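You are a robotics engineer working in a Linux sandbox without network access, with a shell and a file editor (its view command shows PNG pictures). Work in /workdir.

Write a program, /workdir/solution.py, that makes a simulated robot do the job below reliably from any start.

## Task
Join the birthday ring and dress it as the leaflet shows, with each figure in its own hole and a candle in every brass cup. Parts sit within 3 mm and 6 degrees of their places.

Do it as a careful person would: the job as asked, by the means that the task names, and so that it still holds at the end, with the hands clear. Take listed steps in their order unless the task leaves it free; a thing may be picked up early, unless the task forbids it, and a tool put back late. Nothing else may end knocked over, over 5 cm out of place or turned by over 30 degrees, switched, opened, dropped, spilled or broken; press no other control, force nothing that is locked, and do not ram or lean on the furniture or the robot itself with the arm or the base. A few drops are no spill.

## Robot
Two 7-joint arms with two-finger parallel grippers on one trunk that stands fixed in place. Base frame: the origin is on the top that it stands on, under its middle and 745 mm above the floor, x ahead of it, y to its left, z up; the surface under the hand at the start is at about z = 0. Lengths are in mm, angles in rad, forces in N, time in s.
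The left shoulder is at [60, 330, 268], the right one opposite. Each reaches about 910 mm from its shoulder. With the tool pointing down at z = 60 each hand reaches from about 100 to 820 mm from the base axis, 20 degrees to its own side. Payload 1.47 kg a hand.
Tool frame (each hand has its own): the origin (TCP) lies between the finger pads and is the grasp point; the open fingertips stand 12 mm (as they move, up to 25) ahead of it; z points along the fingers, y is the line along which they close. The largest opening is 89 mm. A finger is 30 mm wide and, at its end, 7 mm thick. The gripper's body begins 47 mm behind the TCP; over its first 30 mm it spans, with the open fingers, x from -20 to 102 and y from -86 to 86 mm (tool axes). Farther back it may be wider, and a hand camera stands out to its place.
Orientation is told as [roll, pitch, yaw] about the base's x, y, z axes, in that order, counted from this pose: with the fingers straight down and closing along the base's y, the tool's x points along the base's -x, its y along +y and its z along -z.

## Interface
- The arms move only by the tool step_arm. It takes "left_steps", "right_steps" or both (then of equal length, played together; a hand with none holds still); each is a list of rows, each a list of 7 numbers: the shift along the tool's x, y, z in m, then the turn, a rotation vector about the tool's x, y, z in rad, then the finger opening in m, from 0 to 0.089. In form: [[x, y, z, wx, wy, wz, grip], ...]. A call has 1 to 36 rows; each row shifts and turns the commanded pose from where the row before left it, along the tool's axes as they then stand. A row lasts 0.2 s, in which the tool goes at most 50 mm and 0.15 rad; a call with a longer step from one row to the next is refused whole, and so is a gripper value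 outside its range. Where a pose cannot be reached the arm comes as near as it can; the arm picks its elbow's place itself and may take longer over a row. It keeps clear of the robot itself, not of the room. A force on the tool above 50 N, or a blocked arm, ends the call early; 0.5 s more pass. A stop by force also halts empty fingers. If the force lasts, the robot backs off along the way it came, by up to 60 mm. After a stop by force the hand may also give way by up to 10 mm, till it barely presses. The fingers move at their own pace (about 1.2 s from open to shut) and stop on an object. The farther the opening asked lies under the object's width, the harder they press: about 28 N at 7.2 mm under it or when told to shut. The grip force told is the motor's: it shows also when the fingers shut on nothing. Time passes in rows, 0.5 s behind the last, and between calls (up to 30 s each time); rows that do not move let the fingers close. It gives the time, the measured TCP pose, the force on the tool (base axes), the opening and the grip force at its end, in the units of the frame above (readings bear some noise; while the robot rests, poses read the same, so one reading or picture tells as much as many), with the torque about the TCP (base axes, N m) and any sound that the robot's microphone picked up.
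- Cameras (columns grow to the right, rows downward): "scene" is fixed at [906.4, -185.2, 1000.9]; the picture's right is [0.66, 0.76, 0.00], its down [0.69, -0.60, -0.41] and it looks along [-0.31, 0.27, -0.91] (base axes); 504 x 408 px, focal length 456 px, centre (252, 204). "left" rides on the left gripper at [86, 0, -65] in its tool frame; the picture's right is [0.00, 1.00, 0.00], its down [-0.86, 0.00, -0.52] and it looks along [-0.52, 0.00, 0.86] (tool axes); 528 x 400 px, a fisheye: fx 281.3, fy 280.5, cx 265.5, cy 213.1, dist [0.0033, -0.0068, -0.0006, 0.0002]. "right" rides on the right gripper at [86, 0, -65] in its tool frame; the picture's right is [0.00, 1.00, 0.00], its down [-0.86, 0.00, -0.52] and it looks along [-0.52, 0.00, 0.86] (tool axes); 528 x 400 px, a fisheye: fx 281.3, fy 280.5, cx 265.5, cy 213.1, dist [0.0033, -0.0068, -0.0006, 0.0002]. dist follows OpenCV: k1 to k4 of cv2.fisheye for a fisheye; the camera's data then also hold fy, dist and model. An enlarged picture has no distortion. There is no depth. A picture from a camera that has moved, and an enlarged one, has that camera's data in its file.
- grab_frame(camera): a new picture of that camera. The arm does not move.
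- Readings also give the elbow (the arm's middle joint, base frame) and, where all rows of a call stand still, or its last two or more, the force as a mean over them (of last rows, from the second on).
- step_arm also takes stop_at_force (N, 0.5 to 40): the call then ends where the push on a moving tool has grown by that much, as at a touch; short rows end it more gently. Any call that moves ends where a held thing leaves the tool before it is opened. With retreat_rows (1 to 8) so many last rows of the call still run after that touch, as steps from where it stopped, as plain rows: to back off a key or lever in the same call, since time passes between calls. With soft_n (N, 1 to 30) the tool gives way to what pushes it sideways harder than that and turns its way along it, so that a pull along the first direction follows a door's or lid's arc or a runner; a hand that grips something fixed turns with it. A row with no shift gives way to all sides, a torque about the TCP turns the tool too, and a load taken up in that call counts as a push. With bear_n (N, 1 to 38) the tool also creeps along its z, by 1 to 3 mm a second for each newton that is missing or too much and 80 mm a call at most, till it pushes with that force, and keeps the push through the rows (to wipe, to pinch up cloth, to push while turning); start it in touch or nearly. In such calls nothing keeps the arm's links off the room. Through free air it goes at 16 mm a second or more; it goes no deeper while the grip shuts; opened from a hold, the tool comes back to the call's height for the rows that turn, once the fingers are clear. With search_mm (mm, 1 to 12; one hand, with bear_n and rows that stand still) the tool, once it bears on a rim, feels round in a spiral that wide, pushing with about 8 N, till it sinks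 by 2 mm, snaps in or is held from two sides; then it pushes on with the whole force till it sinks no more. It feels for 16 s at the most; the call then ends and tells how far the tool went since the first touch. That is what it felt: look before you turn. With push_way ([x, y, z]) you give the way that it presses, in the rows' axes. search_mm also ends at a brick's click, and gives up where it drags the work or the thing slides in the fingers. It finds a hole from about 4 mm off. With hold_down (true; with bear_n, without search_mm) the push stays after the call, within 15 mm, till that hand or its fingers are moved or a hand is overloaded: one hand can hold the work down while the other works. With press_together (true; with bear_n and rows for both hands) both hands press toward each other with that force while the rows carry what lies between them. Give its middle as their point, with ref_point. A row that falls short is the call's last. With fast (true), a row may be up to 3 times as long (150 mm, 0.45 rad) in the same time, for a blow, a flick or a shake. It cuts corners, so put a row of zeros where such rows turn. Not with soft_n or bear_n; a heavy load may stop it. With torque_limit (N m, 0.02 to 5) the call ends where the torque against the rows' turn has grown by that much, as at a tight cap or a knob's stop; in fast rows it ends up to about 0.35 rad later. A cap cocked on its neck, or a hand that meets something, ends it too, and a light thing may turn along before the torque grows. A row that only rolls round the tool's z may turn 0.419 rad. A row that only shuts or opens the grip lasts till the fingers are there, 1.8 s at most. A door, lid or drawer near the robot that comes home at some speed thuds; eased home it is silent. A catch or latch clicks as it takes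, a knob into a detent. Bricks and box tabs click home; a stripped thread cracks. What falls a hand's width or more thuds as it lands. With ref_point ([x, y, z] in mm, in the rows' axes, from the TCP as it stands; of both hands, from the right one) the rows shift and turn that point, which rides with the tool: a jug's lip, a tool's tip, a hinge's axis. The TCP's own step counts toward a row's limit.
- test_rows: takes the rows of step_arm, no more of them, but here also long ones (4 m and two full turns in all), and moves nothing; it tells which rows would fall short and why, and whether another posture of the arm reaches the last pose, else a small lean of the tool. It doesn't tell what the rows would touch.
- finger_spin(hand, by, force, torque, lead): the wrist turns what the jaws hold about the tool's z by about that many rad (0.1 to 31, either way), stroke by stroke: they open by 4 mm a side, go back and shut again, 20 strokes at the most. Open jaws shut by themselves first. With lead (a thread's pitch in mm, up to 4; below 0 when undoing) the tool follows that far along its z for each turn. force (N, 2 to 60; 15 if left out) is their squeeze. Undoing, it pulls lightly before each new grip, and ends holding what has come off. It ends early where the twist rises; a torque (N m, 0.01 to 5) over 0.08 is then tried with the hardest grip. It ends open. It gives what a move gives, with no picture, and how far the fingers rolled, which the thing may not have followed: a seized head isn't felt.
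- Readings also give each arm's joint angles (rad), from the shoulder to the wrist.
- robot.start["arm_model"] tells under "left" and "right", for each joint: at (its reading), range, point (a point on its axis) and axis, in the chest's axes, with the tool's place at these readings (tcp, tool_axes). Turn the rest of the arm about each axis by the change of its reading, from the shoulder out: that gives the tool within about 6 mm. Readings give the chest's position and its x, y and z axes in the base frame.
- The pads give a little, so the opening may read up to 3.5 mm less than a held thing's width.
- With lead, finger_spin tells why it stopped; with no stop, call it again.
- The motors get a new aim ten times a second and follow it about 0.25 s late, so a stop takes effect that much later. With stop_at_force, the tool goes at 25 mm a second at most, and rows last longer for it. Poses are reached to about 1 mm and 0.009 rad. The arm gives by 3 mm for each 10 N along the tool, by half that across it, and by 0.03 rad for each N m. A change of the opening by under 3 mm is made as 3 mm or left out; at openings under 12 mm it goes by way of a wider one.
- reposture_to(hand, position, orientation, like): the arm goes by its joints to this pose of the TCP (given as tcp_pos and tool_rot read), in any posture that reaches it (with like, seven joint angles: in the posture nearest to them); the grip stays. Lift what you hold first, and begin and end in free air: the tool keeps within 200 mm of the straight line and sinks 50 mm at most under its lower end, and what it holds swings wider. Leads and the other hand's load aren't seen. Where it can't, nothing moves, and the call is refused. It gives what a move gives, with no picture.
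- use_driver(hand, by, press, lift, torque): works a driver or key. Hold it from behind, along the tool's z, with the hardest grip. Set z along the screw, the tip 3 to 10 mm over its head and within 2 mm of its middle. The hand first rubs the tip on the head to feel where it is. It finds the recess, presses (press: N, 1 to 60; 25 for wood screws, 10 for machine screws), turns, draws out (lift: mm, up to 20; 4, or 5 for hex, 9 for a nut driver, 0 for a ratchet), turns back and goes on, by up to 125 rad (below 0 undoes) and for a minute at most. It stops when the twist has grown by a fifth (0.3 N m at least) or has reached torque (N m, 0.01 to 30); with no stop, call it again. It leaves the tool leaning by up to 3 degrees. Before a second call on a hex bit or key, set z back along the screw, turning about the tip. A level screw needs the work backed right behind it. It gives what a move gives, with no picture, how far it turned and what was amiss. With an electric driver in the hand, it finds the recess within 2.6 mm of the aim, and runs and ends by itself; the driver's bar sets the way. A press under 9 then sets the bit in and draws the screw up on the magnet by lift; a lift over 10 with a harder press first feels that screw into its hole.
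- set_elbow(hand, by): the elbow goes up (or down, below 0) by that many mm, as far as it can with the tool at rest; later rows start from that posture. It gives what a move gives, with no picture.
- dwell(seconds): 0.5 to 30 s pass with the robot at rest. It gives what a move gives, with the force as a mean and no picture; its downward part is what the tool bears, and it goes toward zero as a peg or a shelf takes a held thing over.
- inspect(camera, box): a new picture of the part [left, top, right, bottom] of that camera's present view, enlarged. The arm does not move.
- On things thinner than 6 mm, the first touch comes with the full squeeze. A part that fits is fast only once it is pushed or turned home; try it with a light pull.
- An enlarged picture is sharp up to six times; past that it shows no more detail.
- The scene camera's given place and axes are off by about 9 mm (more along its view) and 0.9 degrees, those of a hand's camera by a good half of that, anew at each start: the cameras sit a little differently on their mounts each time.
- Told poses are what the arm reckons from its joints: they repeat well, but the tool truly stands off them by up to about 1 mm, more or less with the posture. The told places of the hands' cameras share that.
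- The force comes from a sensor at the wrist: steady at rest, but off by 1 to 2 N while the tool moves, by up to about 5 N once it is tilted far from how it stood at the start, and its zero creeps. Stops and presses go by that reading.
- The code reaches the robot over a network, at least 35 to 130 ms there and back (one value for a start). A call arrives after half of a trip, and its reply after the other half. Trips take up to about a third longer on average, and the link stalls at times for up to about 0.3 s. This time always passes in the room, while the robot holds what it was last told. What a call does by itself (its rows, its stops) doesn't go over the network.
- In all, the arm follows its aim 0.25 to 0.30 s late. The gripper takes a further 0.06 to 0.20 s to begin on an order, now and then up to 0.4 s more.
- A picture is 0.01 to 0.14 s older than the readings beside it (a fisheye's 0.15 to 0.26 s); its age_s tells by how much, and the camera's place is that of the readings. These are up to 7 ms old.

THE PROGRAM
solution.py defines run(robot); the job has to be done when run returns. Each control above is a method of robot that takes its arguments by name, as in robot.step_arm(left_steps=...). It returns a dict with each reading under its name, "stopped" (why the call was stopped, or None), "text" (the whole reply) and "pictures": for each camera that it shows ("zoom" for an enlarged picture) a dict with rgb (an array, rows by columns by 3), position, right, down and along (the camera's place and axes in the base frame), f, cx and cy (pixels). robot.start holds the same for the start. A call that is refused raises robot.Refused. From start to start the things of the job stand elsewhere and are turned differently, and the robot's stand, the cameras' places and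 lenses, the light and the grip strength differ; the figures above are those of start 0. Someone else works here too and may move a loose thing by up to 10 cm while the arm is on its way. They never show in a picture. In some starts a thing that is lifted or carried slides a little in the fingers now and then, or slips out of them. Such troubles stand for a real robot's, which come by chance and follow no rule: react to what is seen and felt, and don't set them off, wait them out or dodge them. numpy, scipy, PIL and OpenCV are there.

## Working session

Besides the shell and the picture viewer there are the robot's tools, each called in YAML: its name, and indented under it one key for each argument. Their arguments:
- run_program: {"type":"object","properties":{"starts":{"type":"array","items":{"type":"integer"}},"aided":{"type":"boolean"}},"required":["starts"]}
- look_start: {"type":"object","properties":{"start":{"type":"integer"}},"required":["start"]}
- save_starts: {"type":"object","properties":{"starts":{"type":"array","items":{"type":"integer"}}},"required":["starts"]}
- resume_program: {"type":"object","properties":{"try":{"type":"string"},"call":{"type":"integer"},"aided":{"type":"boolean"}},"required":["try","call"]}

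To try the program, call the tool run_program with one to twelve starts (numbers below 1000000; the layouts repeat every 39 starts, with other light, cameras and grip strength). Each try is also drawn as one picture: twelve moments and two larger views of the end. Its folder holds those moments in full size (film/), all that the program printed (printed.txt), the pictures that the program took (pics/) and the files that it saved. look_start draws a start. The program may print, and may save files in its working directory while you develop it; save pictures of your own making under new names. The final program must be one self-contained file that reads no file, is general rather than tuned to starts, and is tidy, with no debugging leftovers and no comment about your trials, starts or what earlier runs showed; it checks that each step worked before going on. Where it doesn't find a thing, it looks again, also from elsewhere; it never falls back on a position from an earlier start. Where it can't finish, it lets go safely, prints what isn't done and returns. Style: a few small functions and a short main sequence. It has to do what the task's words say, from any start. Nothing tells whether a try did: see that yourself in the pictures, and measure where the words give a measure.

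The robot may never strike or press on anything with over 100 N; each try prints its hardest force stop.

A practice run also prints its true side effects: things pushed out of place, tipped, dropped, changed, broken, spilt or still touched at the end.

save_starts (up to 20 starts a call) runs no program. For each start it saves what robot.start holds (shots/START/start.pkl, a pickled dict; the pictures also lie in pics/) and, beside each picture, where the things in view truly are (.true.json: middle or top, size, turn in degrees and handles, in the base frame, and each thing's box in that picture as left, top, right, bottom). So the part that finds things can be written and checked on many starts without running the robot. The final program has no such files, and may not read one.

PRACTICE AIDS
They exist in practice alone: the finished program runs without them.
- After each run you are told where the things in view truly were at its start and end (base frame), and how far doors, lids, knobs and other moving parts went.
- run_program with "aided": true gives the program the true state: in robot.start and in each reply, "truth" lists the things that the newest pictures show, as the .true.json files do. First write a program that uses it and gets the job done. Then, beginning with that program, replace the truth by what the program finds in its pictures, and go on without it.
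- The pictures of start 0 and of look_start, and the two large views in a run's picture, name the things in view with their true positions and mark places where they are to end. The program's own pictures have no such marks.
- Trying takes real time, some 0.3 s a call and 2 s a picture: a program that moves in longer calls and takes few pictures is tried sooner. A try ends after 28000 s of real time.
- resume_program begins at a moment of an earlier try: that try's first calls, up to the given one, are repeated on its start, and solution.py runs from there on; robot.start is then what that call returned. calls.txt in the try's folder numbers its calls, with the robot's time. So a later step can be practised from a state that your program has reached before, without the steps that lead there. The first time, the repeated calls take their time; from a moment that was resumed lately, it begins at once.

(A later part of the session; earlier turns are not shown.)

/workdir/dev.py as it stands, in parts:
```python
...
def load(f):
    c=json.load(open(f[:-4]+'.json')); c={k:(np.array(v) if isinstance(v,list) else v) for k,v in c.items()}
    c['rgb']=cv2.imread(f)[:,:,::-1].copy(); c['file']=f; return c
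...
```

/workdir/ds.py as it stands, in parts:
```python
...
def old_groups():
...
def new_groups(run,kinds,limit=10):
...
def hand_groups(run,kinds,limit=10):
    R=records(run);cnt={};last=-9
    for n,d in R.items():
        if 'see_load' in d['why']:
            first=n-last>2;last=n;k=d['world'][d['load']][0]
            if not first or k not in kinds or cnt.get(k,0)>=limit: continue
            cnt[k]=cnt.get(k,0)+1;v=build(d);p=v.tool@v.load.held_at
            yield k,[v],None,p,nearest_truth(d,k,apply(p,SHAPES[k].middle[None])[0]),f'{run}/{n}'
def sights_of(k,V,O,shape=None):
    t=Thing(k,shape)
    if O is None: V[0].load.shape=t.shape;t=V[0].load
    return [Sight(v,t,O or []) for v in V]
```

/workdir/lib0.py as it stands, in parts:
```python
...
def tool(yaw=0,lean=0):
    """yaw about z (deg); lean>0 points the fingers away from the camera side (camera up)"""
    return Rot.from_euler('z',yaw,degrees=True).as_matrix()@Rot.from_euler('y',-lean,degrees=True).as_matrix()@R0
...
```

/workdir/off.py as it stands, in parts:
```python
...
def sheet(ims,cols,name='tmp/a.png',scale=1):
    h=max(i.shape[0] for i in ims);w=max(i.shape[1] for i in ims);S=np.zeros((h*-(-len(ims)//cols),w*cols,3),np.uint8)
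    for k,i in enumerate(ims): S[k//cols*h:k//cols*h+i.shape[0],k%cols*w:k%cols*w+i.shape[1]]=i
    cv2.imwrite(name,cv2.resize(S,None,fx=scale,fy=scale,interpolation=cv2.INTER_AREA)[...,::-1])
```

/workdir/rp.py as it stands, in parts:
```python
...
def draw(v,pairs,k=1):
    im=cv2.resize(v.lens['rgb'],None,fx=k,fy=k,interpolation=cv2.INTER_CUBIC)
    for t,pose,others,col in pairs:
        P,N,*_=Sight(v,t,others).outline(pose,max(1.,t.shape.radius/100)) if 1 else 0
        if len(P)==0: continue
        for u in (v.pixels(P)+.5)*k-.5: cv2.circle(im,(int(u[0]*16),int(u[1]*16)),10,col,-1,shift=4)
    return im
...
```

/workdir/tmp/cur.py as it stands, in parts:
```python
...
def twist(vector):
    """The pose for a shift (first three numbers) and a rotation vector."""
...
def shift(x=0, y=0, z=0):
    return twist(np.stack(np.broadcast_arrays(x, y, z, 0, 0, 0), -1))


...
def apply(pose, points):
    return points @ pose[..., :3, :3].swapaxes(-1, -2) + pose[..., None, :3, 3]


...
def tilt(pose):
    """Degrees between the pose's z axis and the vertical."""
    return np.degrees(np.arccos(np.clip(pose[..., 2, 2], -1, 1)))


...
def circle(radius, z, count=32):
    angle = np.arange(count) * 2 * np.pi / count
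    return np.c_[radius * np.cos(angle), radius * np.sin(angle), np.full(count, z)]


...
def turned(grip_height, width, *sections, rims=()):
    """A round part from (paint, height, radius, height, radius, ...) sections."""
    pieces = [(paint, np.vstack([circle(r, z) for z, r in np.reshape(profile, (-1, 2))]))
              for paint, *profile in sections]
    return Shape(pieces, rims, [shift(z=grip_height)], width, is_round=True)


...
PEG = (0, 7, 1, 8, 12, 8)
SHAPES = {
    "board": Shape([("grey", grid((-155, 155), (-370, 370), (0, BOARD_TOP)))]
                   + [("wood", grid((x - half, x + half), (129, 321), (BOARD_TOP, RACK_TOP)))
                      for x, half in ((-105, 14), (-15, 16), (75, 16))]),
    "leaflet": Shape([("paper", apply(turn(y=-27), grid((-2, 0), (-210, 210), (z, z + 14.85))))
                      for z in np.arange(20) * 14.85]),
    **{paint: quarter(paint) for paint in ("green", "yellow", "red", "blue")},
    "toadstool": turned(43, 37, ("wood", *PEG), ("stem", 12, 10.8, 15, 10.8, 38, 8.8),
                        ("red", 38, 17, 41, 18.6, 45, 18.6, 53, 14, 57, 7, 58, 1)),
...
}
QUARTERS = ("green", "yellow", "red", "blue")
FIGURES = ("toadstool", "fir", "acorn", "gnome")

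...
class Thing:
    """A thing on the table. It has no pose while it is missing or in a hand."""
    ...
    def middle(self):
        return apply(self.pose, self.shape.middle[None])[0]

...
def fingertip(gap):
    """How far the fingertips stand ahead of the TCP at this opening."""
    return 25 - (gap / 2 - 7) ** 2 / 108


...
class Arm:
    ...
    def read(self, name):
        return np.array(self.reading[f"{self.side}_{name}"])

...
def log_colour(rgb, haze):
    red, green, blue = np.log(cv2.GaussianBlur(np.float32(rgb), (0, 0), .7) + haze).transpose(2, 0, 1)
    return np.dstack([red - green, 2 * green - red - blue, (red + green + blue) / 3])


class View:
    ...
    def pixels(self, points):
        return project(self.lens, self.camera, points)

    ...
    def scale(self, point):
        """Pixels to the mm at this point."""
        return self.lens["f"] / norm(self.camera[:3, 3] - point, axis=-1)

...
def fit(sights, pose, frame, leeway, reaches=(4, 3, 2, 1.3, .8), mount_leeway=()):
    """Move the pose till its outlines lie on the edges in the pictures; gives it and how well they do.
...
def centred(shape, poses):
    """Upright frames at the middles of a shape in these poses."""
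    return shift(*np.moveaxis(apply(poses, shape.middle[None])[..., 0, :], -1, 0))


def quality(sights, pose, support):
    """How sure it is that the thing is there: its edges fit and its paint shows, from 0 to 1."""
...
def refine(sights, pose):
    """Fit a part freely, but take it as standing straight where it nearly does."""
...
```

```bash
cd /workdir && cat truth.py; cat tmp/known.py | head -50; python3 -c "
import json;d=json.load(open('shots/27/pics/000_scene.true.json')) if 0 else None"; ls shots/27 shots/27/pics | head -20
```

```text
import json
def truth(s):
    T={}
    for c in ['scene','left','right']:
        for t in json.load(open(f'/workdir/shots/{s}/pics/000_{c}.true.json'))['things']:
            T[(t['name'],tuple(t['centre']))]=t
    return [T[k] for k in sorted(T)]
KNOWN=[[[414.6, 206.1, 290.1, 454.3, -88.3, 279.9], 525.0, -50.0, [253.0, -50.0, 90], [[560.0, 200.0, 31.0]]], [[403.3, 225.7, 273.1, 379.3, -96.2, 321.0], 475, 0, [181.0, -41.0, 97.0], [[409.0, 395.0, 13.0]]], [[405.0, 222.5, 329.3, 378.1, -102.5, 345.8], 525, 0, [229.0, -2.0, 91.0], [[693.0, -235.0, 17.0]]], [[362.2, 288.5, 315.1, 450.1, -107.6, 254.0], 525.0, 0.0, [253.0, 0.0, 90], [[571.0, 215.0, 24.0]]], [[376.8, 105.9, 321.4, 373.0, -274.1, 340.0], 575, -150, [287.0, -168.0, 87.0], [[625.0, 116.0, 24.0], [734.0, -362.0, 18.0], [733.0, 167.0, 17.0]]], [[456.8, 201.1, 262.8, 431.9, -167.5, 285.6], 575, 0, [285.0, 0.0, 90.0], []], [[377.0, 268.7, 336.3, 438.4, -148.0, 268.1], 525.0, -50.0, [253.0, -50.0, 90], [[625.0, 270.0, 24.0]]], [[308.1, 644.5, 345.9, 386.9, -62.1, 334.3], 575, 0, [285.0, 0.0, 90.0], [[570.0, 332.0, 24.0], [744.0, 133.0, 13.0], [624.0, 91.0, 23.0]]], [[373.1, 118.6, 340.2, 392.1, -245.9, 323.9], 575, -100, [303.0, -49.0, 89.0], []], [[406.4, 221.6, 298.7, 387.9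, -54.0, 332.2], 575, 0, [297.0, 9.0, 91.0], []], [[389.7, 249.6, 346.8, 383.0, -82.2, 347.2], 575, 0, [287.0, 22.0, 95.0], [[624.0, 199.0, 24.0], [646.0, 384.0, 13.0], [672.0, 121.0, 24.0]]], [[468.2, 336.4, 281.5, 378.9, -99.2, 293.6], 475.0, 50.0, [203.0, 50.0, 90], []], [[402.1, 228.5, 304.8, 445.1, -127.2, 270.5], 475.0, -50.0, [203.0, -50.0, 90], []], [[404.6, 224.4, 289.0, 437.1, -152.0, 294.8], 475.0, -50.0, [203.0, -50.0, 90], [[287.0, 53.0, 28.0]]], [[353.5, 602.2, 335.4, 412.5, -209.7, 317.3], 575, -50, [285.0, -57.0, 90.0], []], [[406.6, 222.3, 320.3, 363.2, -145.8, 327.6], 575, -50, [281.0, 3.0, 83.0], [[414.0, -357.0, 18.0]]], [[431.2, 168.3, 267.0, 357.5, -160.1, 347.7], 575, -50, [285.0, -50.0, 90.0], []], [[392.4, 296.9, 294.3, 446.4, -121.3, 273.6], 575.0, 0.0, [303.0, 0.0, 90], [[746.0, 237.0, 13.0], [552.0, 427.0, 12.0]]], [[336.8, 199.4, 347.8, 503.3, -98.7, 255.3], 525.0, -50.0, [253.0, -50.0, 90], []], [[347.5, 179.2, 357.3, 356.7, -161.6, 320.8], 525, -50, [229.0, -40.0, 91.0], [[535.0, 158.0, 24.0], [711.0, -31.0, 14.0], [686.0, -278.0, 18.0], [466.0, 352.0, 14.0]]], [[438.8, 146.2, 249.7, 411.3, -212.5, 299.1], 575, -150, [278.0, -117.0, 93.0], [[687.0, 250.0, 14.0], [763.0, -145.0, 14.0], [587.0, 25.0, 31.0], [528.0, 270.0, 12.0]]], [[283.7, 662.4, 259.3, 451.3, -101.6, 266.5], 475.0, 0.0, [203.0, 0.0, 90], []], [[315.7, 638.6, 272.5, 480.5, -102.1, 317.4], 575.0, -50.0, [303.0, -50.0, 90], [[618.0, 7.0, 23.0]]], [[448.2, 115.3, 285.8, 406.5, -221.8, 272.2], 575, -100, [285.0, -100.0, 90.0], [[622.0, 132.0, 24.0], [674.0, 227.0, 24.0]]], [[366.7, 136.1, 312.3, 422.3, -189.3, 261.2], 525.0, -150.0, [253.0, -150.0, 90], [[536.0, 39.0, 24.0]]], [[371.3, 123.8, 304.6, 358.7, -158.0, 331.1], 525, -100, [228.0, -41.0, 84.0], [[532.0, 229.0, 24.0], [597.0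, 302.0, 14.0]]], [[349.5, 177.9, 344.1, 368.2, -132.8, 350.3], 475, -50, [185.0, -36.0, 85.0], [[369.0, 147.0, 49.0], [395.0, 159.0, 29.0]]], [[448.4, 427.4, 265.4, 433.7, -330.7, 265.4], 575, 50, [290.0, 54.0, 88.0], [[360.0, 334.0, 14.0], [562.0, 414.0, 34.0]]], [[344.2, 611.8, 357.0, 440.7, -140.6, 283.4], 575, -100, [285.0, -100.0, 90.0], [[675.0, 209.0, 24.0]]], [[448.5, 113.6, 281.1, 360.0, -154.3, 356.1], 525, -150, [233.0, -95.0, 89.0], [[368.0, -451.0, 19.0], [696.0, -170.0, 13.0]]], [[426.6, 179.2, 269.2, 407.5, -220.2, 314.1], 525, -100, [238.0, -162.0, 89.0], []], [[384.4, 325.1, 286.7, 462.6, 16.1, 294.9], 475, 0, [203, 0, 90], []], [[460.1, 271.9, 260.4, 377.8, -103.4, 302.6], 525, -50, [230.0, -32.0, 90.0], [[333.0, -202.0, 26.0]]], [[369.1, 279.4, 359.3, 443.3, -132.7, 252.3], 575.0, 0.0, [303.0, 0.0, 90], [[351.0, 358.0, 14.0]]], [[362.2, 149.0, 338.4, 364.7, -142.6, 335.0], 475, -50, [194.0, 39.0, 90.0], [[318.0, -333.0, 19.0]]], [[434.7, 309.8, 258.0, 369.2, -131.5, 355.5], 525, -50, [240.0, -36.0, 86.0], [[573.0, 199.0, 29.0]]], [[357.0, 161.1, 352.2, 433.0, -163.5, 257.3], 525.0, -100.0, [253.0, -100.0, 90], []], [[413.5, 207.6, 313.9, 418.5, -197.6, 285.1], 525.0, -50.0, [253.0, -50.0, 90], [[434.0, 334.0, 13.0]]], [[405.8, 222.9, 271.5, 375.6, -110.9, 349.9], 475, 0, [191.0, 42.0, 91.0], [[524.0, 254.0, 24.0], [634.0, -108.0, 18.0], [473.0, 430.0, 12.0]]]]
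shots/27:
pics
start.pkl

shots/27/pics:
000_left.json
000_left.png
000_left.true.json
000_right.json
000_right.png
000_right.true.json
000_scene.json
000_scene.png
000_scene.true.json
```

```bash
cd /workdir && python3 - <<'E'
import re
s=open('src/a_model.py').read()
a=s.index('    "toadstool": turned(');b=s.index('}\nQUARTERS')
s=s[:a]+'''    "toadstool": turned(43, 37, ("wood", *PEG), ("stem", 12, 11.2, 15, 11, 38, 8.6),
                        ("red", 38, 18.4, 43.5, 18.8, 48.5, 16.8, 53.6, 12.7, 56.6, 5.8, 58, 1)),
    "fir": turned(36.3, 27.4, ("wood", *PEG), ("green", 12, 16.6, 20.8, 16.7, 35, 9),
                  ("green", 34.6, 13.7, 38, 13.7, 51.5, 6.5), ("green", 51.2, 9.7, 53.8, 9.7, 70, 1)),
    "gnome": turned(22, 25, ("wood", *PEG), ("blue", 12, 12.6, 25.8, 12.6, 39, 7.3),
                    ("wood", 39, 7.4, 42.3, 10, 49, 10), ("blue", 49, 11.2, 72, .8)),
    "acorn": turned(40, 30, ("wood", *PEG), ("brown", 12, 10, 18, 13.3, 37, 14.1),
                    ("brown", 36.3, 15.2, 43.1, 15.2, 49, 11, 51.5, 2), ("brown", 51, 2.2, 59, 1.9)),
    "cup": turned(22, 19.5, ("brass", *PEG), ("brass", 12, 12.7, 14.3, 14.9), ("brass", 14.5, 9.5, 28.5, 9.8),
                  rims=[circle(7.7, 28.5, 24)]),
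    "candle": turned(52, 12, ("wax", 0, 6.2, 67.4, 6.3, 75, 2.1)),
'''+s[b:]
open('src/a_model.py','w').write(s)
E
cat > e19.py <<'E'
"""benchmark of fits with truth"""
from ds import *
import cur
KINDS=['toadstool','fir','gnome','acorn','cup','candle']
def load():
    G=list(old_groups())
    for r in ('016_start5','016_start8'): G+=list(new_groups(r,KINDS+list(QUARTERS),6))
    H=[]
    for r in ('016_start5','016_start8'): H+=list(hand_groups(r,KINDS+list(QUARTERS),6))
    return G,H
def setp(G,haze,bw,pw,full):
    cur.HAZE,cur.BW,cur.PW,cur.FULL=haze,bw,pw,full
    for g in G:
        for v in g[1]: v.tone=log_colour(v.lens['rgb'],haze)
def bench(G):
    R={};r=np.random.default_rng(1)
    for k,V,O,p,x,name in G:
        if k in QUARTERS: continue
        S=sights_of(k,V,O);sh=SHAPES[k];c=centred(sh,p)
        p0=c@twist(r.normal(size=6)*[1,1,1,.04,.04,.04])@inv(c)@p
        q,sup=fit(S,p0,centred(sh,p0),[3,3,3,.15,.15,.15],(5,4,3,2,1.3,.8))
        e=apply(q,sh.middle[None])[0]+(q[:3,2]*2 if k=='candle' else 0)-x['centre']
        R.setdefault(k,[]).append((norm(e),abs(tilt(q)-x['tilt']),sup,quality(S,q,sup)))
    return ' | '.join(f"{k[:4]} e{np.percentile(np.array(v)[:,0],80):.1f} t{np.percentile(np.array(v)[:,1],80):.1f} s{np.percentile(np.array(v)[:,2],20):.2f} q{np.percentile(np.array(v)[:,3],10):.2f}" for k,v in R.items())
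if __name__=='__main__':
    G,H=load();print(len(G),len(H))
    for P in [(60,.5,.4,.05),(30,.5,.4,.08),(100,.5,.4,.04),(60,.25,.4,.04),(60,.8,.4,.06),(60,.5,.15,.05),(60,.5,1,.05)]:
        setp(G,*P);print(P,bench(G),flush=True)
E
export OMP_NUM_THREADS=1; time python3 e19.py
```

```text
80 45
(60, 0.5, 0.4, 0.05) toad e1.7 t2.4 s0.72 q0.82 | cup e1.1 t0.6 s0.77 q0.80 | gnom e1.6 t0.5 s0.84 q0.80 | fir e1.7 t0.4 s0.86 q0.91 | acor e1.5 t0.3 s0.81 q0.75 | cand e2.9 t0.6 s0.71 q0.78
(30, 0.5, 0.4, 0.08) toad e1.7 t2.8 s0.73 q0.82 | cup e1.1 t0.6 s0.75 q0.78 | gnom e1.6 t0.5 s0.85 q0.78 | fir e1.7 t0.3 s0.85 q0.91 | acor e1.6 t0.3 s0.80 q0.74 | cand e3.0 t0.7 s0.44 q0.59
(100, 0.5, 0.4, 0.04) toad e1.7 t2.4 s0.70 q0.81 | cup e1.1 t0.6 s0.77 q0.80 | gnom e1.6 t0.6 s0.83 q0.80 | fir e1.7 t0.4 s0.85 q0.91 | acor e1.5 t0.3 s0.80 q0.75 | cand e2.8 t0.7 s0.66 q0.73
(60, 0.25, 0.4, 0.04) toad e1.7 t2.9 s0.73 q0.82 | cup e1.1 t0.6 s0.74 q0.79 | gnom e1.6 t0.5 s0.84 q0.80 | fir e1.7 t0.4 s0.84 q0.91 | acor e1.6 t0.2 s0.81 q0.74 | cand e2.9 t0.6 s0.62 q0.74
(60, 0.8, 0.4, 0.06) toad e1.7 t2.3 s0.70 q0.81 | cup e1.1 t0.5 s0.76 q0.80 | gnom e1.6 t0.6 s0.83 q0.79 | fir e1.7 t0.4 s0.84 q0.90 | acor e1.5 t0.3 s0.80 q0.75 | cand e2.9 t0.6 s0.68 q0.76
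(60, 0.5, 0.15, 0.05) toad e1.7 t2.4 s0.71 q0.81 | cup e1.1 t0.6 s0.76 q0.79 | gnom e1.6 t0.4 s0.84 q0.79 | fir e1.7 t0.4 s0.84 q0.90 | acor e1.6 t0.3 s0.78 q0.73 | cand e2.8 t0.6 s0.69 q0.78
(60, 0.5, 1, 0.05) toad e1.7 t2.6 s0.72 q0.82 | cup e1.1 t0.8 s0.73 q0.79 | gnom e1.6 t0.7 s0.85 q0.79 | fir e1.7 t0.4 s0.86 q0.90 | acor e1.5 t0.4 s0.81 q0.76 | cand e2.9 t0.5 s0.67 q0.77
real	1m6.776s
user	1m3.289s
sys	0m3.457s
```

```bash
cd /workdir && cat > e20.py <<'E'
from e19 import *
G,H=load()
print('candle',[np.round(apply(q:=refine(sights_of(k,V,O),p)[0],SHAPES[k].middle[None])[0]+q[:3,2]*2-x['centre'],1).tolist() for k,V,O,p,x,n in G if k=='candle'])
r=np.random.default_rng(1);ims=[]
for k,V,O,p,x,name in H:
    v=V[0];S=sights_of(k,V,None);sh=SHAPES[k];pads=v.tool@shift(z=fingertip(sh.width)-7);out=[]
    for j in range(4):
        p0=pads@twist(r.normal(size=6)*[1.5,.3,1.5,.01,.08,.01]*(j>0))@inv(pads)@p
        q,sup=fit(S,p0,pads,[2,.3,2,.01,.1,.02],(6,4,3,2,1.3,.8,.5));out.append(q)
        if j==0: q0,s0=q,sup
    e=apply(q0,sh.middle[None])[0]-x['centre']
    print(name,k,'err',np.round(e,1),'tilt',round(tilt(q0),1),x['tilt'],f'sup {s0:.2f} q {quality(S,q0,s0):.2f} spread foot',np.round([norm((q-q0)[:3,3]) for q in out[1:]],1))
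    ims.append(draw(v,[(v.load,q0,[],CY)]))
sheet(ims[::3],5,scale=.6)
E
export OMP_NUM_THREADS=1; time python3 e20.py
```

```text
candle [[0.7, 0.2, 2.5], [1.3, 0.4, 2.9], [0.7, 1.2, 2.3], [0.6, 0.4, 2.4], [1.3, 0.7, 1.6], [0.8, 1.3, 2.3], [-0.3, -0.5, 2.2], [-0.4, -0.8, 2.8]]
016_start5/30 yellow err [ 0.4 -0.4  0.9] tilt 1.1 0 sup 0.73 q 0.48 spread foot [0.  0.1 0.1]
016_start5/47 yellow err [ 0.4 -0.4  0.7] tilt 0.3 0 sup 0.75 q 0.49 spread foot [0.3 0.2 0.1]
016_start5/64 yellow err [-0.5 -0.4  0.5] tilt 0.6 0 sup 0.72 q 0.48 spread foot [0.2 0.2 0.2]
016_start5/81 yellow err [-0.5 -0.3  0.5] tilt 0.5 1 sup 0.72 q 0.47 spread foot [0.1 0.1 0.2]
016_start5/98 yellow err [ 1.4 -0.5 -0.3] tilt 0.7 0 sup 0.78 q 0.82 spread foot [0.1 0.  0.1]
016_start5/109 red err [ 0.9 -0.9  0.2] tilt 0.5 0 sup 0.62 q 0.78 spread foot [0.2 0.2 0.2]
016_start5/118 blue err [-0.1 -0.6 -0.4] tilt 0.3 0 sup 0.71 q 0.80 spread foot [0.1 0.1 0.1]
016_start5/144 blue err [ 0.6 -0.1 -0.3] tilt 0.9 0 sup 0.71 q 0.79 spread foot [0.2 0.3 0. ]
016_start5/172 blue err [ 0.5 -0.4 -0.1] tilt 0.4 0 sup 0.73 q 0.80 spread foot [0.4 0.2 0.1]
016_start5/198 blue err [ 0.  -1.2  0.4] tilt 0.9 1 sup 0.73 q 0.80 spread foot [0.1 0.1 0. ]
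016_start5/224 blue err [ 1.2 -0.1  0.5] tilt 0.6 0 sup 0.75 q 0.81 spread foot [0.1 0.1 0.1]
016_start5/250 blue err [1.3 0.2 0.4] tilt 0.5 1 sup 0.72 q 0.79 spread foot [0.3 0.2 0.1]
016_start5/411 cup err [ 0.1 -0.4  0.4] tilt 0.4 1 sup 0.63 q 0.53 spread foot [0.3 0.1 0.3]
016_start5/420 cup err [-0.6  0.1  0.2] tilt 0.2 0 sup 0.66 q 0.53 spread foot [0.8 0.2 0.1]
016_start5/429 cup err [0.5 0.4 0.5] tilt 0.4 0 sup 0.69 q 0.59 spread foot [0.2 0.4 0.2]
016_start5/438 cup err [-0.8 -0.6  0.1] tilt 0.5 0 sup 0.63 q 0.57 spread foot [0.3 0.3 0.4]
016_start5/447 toadstool err [-0.2 -0.5  0.8] tilt 5.2 4 sup 0.70 q 0.79 spread foot [0.2 0.3 0.1]
016_start5/458 fir err [-1.5 -0.8  1.1] tilt 0.6 0 sup 0.63 q 0.65 spread foot [1.5 0.1 0.2]
016_start5/467 acorn err [-0.1  0.4  1.3] tilt 0.1 0 sup 0.70 q 0.74 spread foot [0.2 0.2 0.3]
016_start5/491 acorn err [0.5 0.2 0.5] tilt 0.2 0 sup 0.72 q 0.71 spread foot [0.3 0.2 0.1]
016_start5/535 acorn err [-0.7  0.7 -1.3] tilt 14.3 50 sup 0.24 q 0.38 spread foot [ 2.8  6.1 15. ]
016_start5/555 acorn err [ 0.2 -1.5  1.6] tilt 0.4 3 sup 0.71 q 0.72 spread foot [0.7 0.2 1.5]
016_start5/579 acorn err [ 0.4 -0.7  1.7] tilt 0.9 1 sup 0.63 q 0.66 spread foot [4.2 0.5 0.7]
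016_start5/608 acorn err [-0.2 -1.2  0.2] tilt 2.3 1 sup 0.59 q 0.62 spread foot [0.8 0.4 0.9]
016_start5/873 yellow err [0.6 0.2 0.3] tilt 6.6 6 sup 0.59 q 0.52 spread foot [0.3 4.5 2.1]
016_start8/30 cup err [ 0.4 -0.7  0.5] tilt 0.8 0 sup 0.68 q 0.59 spread foot [0.3 0.3 3.9]
016_start8/35 yellow err [0.9 0.3 0.4] tilt 0.3 0 sup 0.78 q 0.84 spread foot [0.2 0.1 0.2]
016_start8/44 red err [ 0.6  0.2 -0.4] tilt 0.6 1 sup 0.73 q 0.81 spread foot [0.1 0.5 0. ]
016_start8/53 blue err [0.8 0.  0.1] tilt 0.3 0 sup 0.64 q 0.75 spread foot [0.1 0.4 0.2]
016_start8/64 cup err [-0.1  0.5  0.2] tilt 0.7 1 sup 0.70 q 0.57 spread foot [0.7 0.3 0.1]
016_start8/73 cup err [-0.2 -0.8  0.1] tilt 0.7 1 sup 0.68 q 0.60 spread foot [0.7 0.3 0.1]
016_start8/82 cup err [0.4 0.4 0.3] tilt 0.2 0 sup 0.66 q 0.61 spread foot [0.9 0.3 0.4]
016_start8/106 cup err [ 0.3 -0.3  0.3] tilt 1.5 2 sup 0.66 q 0.61 spread foot [0.5 0.6 3.2]
016_start8/130 yellow err [ 0.2  0.2 -0.2] tilt 0.3 1 sup 0.60 q 0.67 spread foot [4.5 0.1 0.1]
016_start8/157 cup err [1.1 0.4 0.4] tilt 0.4 0 sup 0.69 q 0.63 spread foot [0.3 0.3 0.2]
016_start8/467 fir err [0.3 1.5 0.4] tilt 0.9 0 sup 0.66 q 0.65 spread foot [0.8 0.2 0.6]
016_start8/500 yellow err [0.  0.1 0.4] tilt 0.7 0 sup 0.72 q 0.77 spread foot [0.3 0.2 0.2]
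016_start8/528 yellow err [0.3 0.3 0.5] tilt 0.4 0 sup 0.74 q 0.78 spread foot [0.4 0.1 0.2]
016_start8/717 fir err [0.7 1.8 0.9] tilt 1.5 1 sup 0.69 q 0.68 spread foot [0.7 0.5 0.2]
016_start8/725 fir err [-0.1  1.1  1.5] tilt 1.0 0 sup 0.67 q 0.65 spread foot [1.2 0.8 0.3]
016_start8/733 fir err [0.8 1.3 1.2] tilt 1.0 0 sup 0.66 q 0.68 spread foot [0.3 1.8 0.9]
016_start8/741 fir err [1.  1.9 1.2] tilt 0.8 0 sup 0.67 q 0.68 spread foot [0.4 0.9 0.5]
016_start8/749 fir err [-0.2  1.6  1.2] tilt 0.8 0 sup 0.60 q 0.64 spread foot [1.1 0.7 0.2]
016_start8/862 yellow err [-1.  -0.7 -0.1] tilt 0.2 0 sup 0.68 q 0.50 spread foot [0.3 0.2 0.1]
016_start8/879 yellow err [-0.2 -0.5 -0.7] tilt 0.5 0 sup 0.72 q 0.54 spread foot [0.2 0.1 0.1]
real	0m36.821s
user	0m33.689s
sys	0m3.177s
```

View /workdir/tmp/a.png

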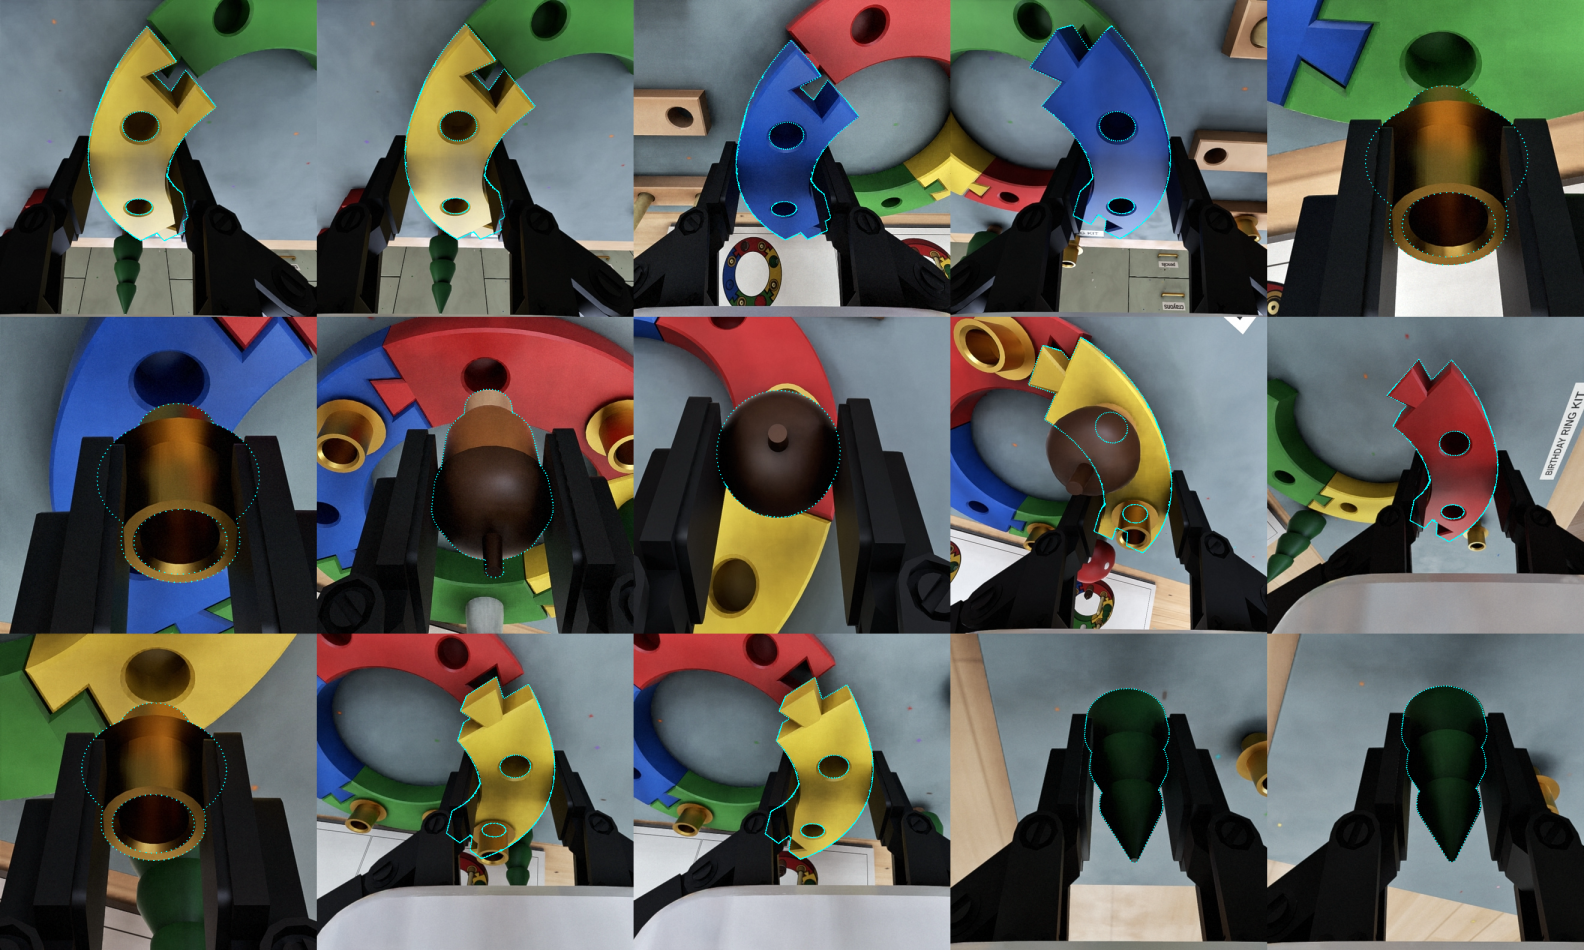

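```bash
cd /workdir && cat > e21.py <<'E'
from e19 import *
G=[g for g in old_groups() if g[0]=='candle']
for r in ('016_start5','016_start8'): G+=list(new_groups(r,['candle'],6))
ims=[]
for k,V,O,p,x,n in G[:8]:
    print(n,x)
    t=Thing(k)
    for v in V[:3]:
        im=draw(v,[(t,p,O,MAG)],3);u=(v.pixels(apply(p,np.array([[0,0,45.]]))[0])*3).astype(int);h=int(v.scale(p[:3,3])*3*55)
        c=im[max(u[1]-h,0):u[1]+h,max(u[0]-h,0):u[0]+h]
        if c.size: ims.append(cv2.resize(c,(400,400)))
sheet(ims[:12],4)
E
export OMP_NUM_THREADS=1; time python3 e21.py | cut -c1-400
```

```text
old26 {'centre': [369.0, 147.0, 49.0], 'tilt': 4}
old26 {'centre': [370.0, 94.0, 49.0], 'tilt': 0}
old26 {'centre': [370.0, 202.0, 49.0], 'tilt': 0}
old26 {'centre': [369.0, 147.0, 49.0], 'tilt': 4}
old26 {'centre': [370.0, 94.0, 49.0], 'tilt': 0}
old26 {'centre': [370.0, 202.0, 49.0], 'tilt': 0}
016_start5/407 {'name': 'birthday candle', 'centre': [470.0, 252.0, 49.0], 'size': [12.0, 12.0, 79.0], 'yaw': 90.0, 'tilt': 0, 'foot_top_z': [9.0, 88.0]}
016_start5/407 {'name': 'birthday candle', 'centre': [470.0, 198.0, 49.0], 'size': [12.0, 12.0, 79.0], 'yaw': 90.0, 'tilt': 0, 'foot_top_z': [9.0, 88.0]}
real	0m23.216s
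user	0m22.704s
sys	0m0.671s
```

View /workdir/tmp/a.png

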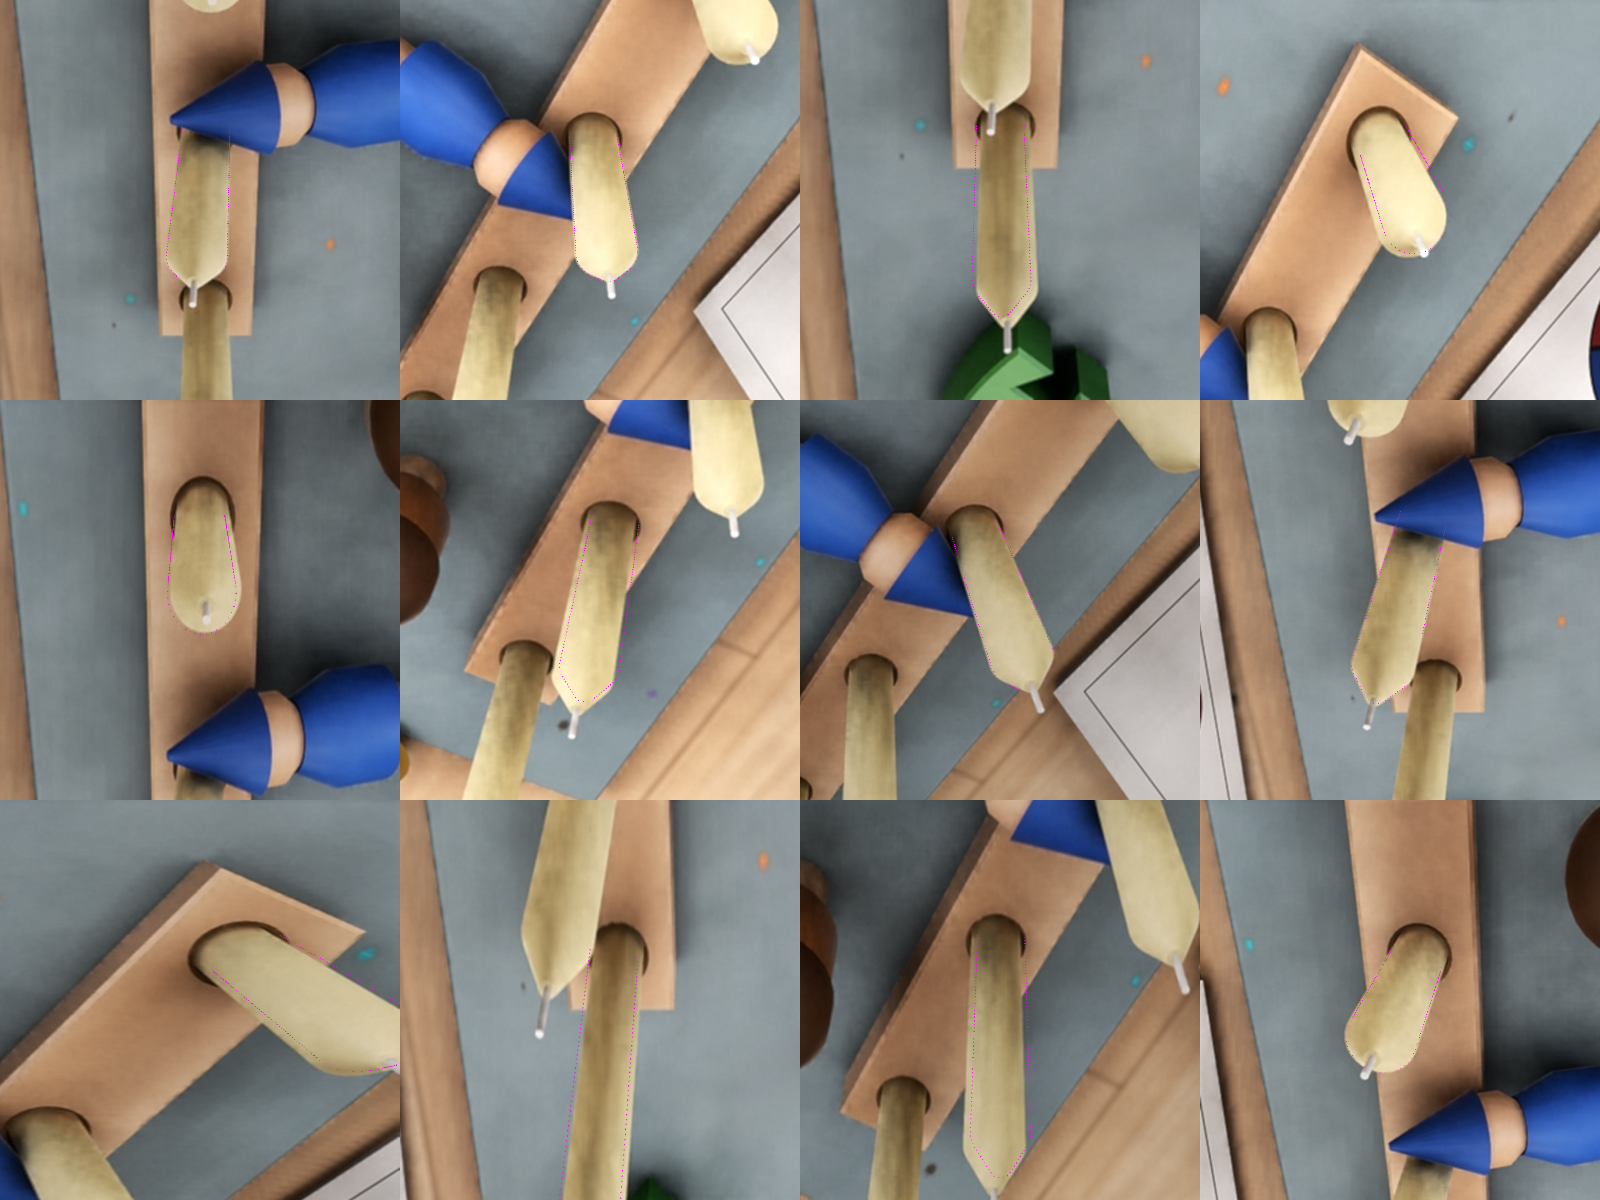

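```bash
cd /workdir && cat > e22.py <<'E'
from e19 import *
G=[g for g in old_groups() if g[0]=='candle']
for r in ('016_start5','016_start8'): G+=list(new_groups(r,['candle'],6))
G=[g for g in G if g[4]['tilt']==0]
for rad in (6,6.2):
  for sh_,tip,rt in product((67,68.5,70,71),(76,77.5,79),(.8,1.6)):
    sh=turned(52,12,('wax',0,rad,sh_,rad,tip,rt));o=[]
    for k,V,O,p,x,n in G[:5]:
        S=sights_of(k,V,O,sh);p=shift(*p[:2,3],9);q,s=fit(S,p,centred(sh,p),[2,2,2,1e-4,1e-4,1e-4],(2,1.3,.8));o.append((q[2,3],s))
    print(rad,sh_,tip,rt,np.round(np.mean(o,0),2))
E
export OMP_NUM_THREADS=1; time python3 e22.py | sort -k6 | awk '{print}' | head -60
```

```text
6 68.5 77.5 1.6 [10.7   0.51]
6 70 77.5 0.8 [10.2   0.52]
6.2 68.5 79 0.8 [10.5   0.73]
6.2 68.5 77.5 1.6 [10.5   0.74]
6 67 79 1.6 [11.01  0.49]
6 67 79 0.8 [11.48  0.5 ]
6 68.5 79 1.6 [10.29  0.5 ]
6 67 76 1.6 [11.97  0.51]
6 67 77.5 0.8 [12.01  0.51]
6 68.5 76 0.8 [11.46  0.51]
6 70 76 0.8 [10.42  0.51]
6 70 76 1.6 [10.25  0.51]
6 67 76 0.8 [12.54  0.52]
6 68.5 76 1.6 [11.24  0.52]
6 68.5 77.5 0.8 [11.21  0.52]
6 68.5 79 0.8 [10.73  0.52]
6 67 77.5 1.6 [11.4  0.5]
6.2 67 79 1.6 [10.96  0.69]
6.2 67 77.5 1.6 [11.31  0.71]
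6.2 67 79 0.8 [11.43  0.71]
6.2 68.5 79 1.6 [10.11  0.71]
6.2 70 76 0.8 [10.05  0.71]
6.2 68.5 76 0.8 [11.18  0.72]
6.2 67 76 0.8 [12.39  0.73]
6.2 67 77.5 0.8 [11.89  0.73]
6.2 70 77.5 0.8 [9.9  0.73]
6.2 67 76 1.6 [11.87  0.74]
6.2 68.5 76 1.6 [11.05  0.74]
6.2 68.5 77.5 0.8 [11.04  0.74]
6 70 79 1.6 [9.43 0.51]
6 71 76 0.8 [9.62 0.51]
6 71 76 1.6 [9.65 0.52]
6 71 77.5 0.8 [9.62 0.52]
6 71 77.5 1.6 [9.34 0.52]
6 70 77.5 1.6 [9.88 0.53]
6 70 79 0.8 [9.85 0.53]
6 71 79 0.8 [9.24 0.53]
6 71 79 1.6 [8.81 0.53]
6.2 71 76 0.8 [9.11 0.71]
6.2 71 76 1.6 [9.29 0.71]
6.2 70 76 1.6 [9.95 0.72]
6.2 71 77.5 0.8 [9.24 0.72]
6.2 70 79 1.6 [9.11 0.73]
6.2 71 77.5 1.6 [9.01 0.73]
6.2 71 79 0.8 [8.96 0.73]
6.2 70 77.5 1.6 [9.69 0.74]
6.2 70 79 0.8 [9.65 0.74]
6.2 71 79 1.6 [8.53 0.74]
real	0m26.978s
user	0m26.506s
sys	0m0.555s
```

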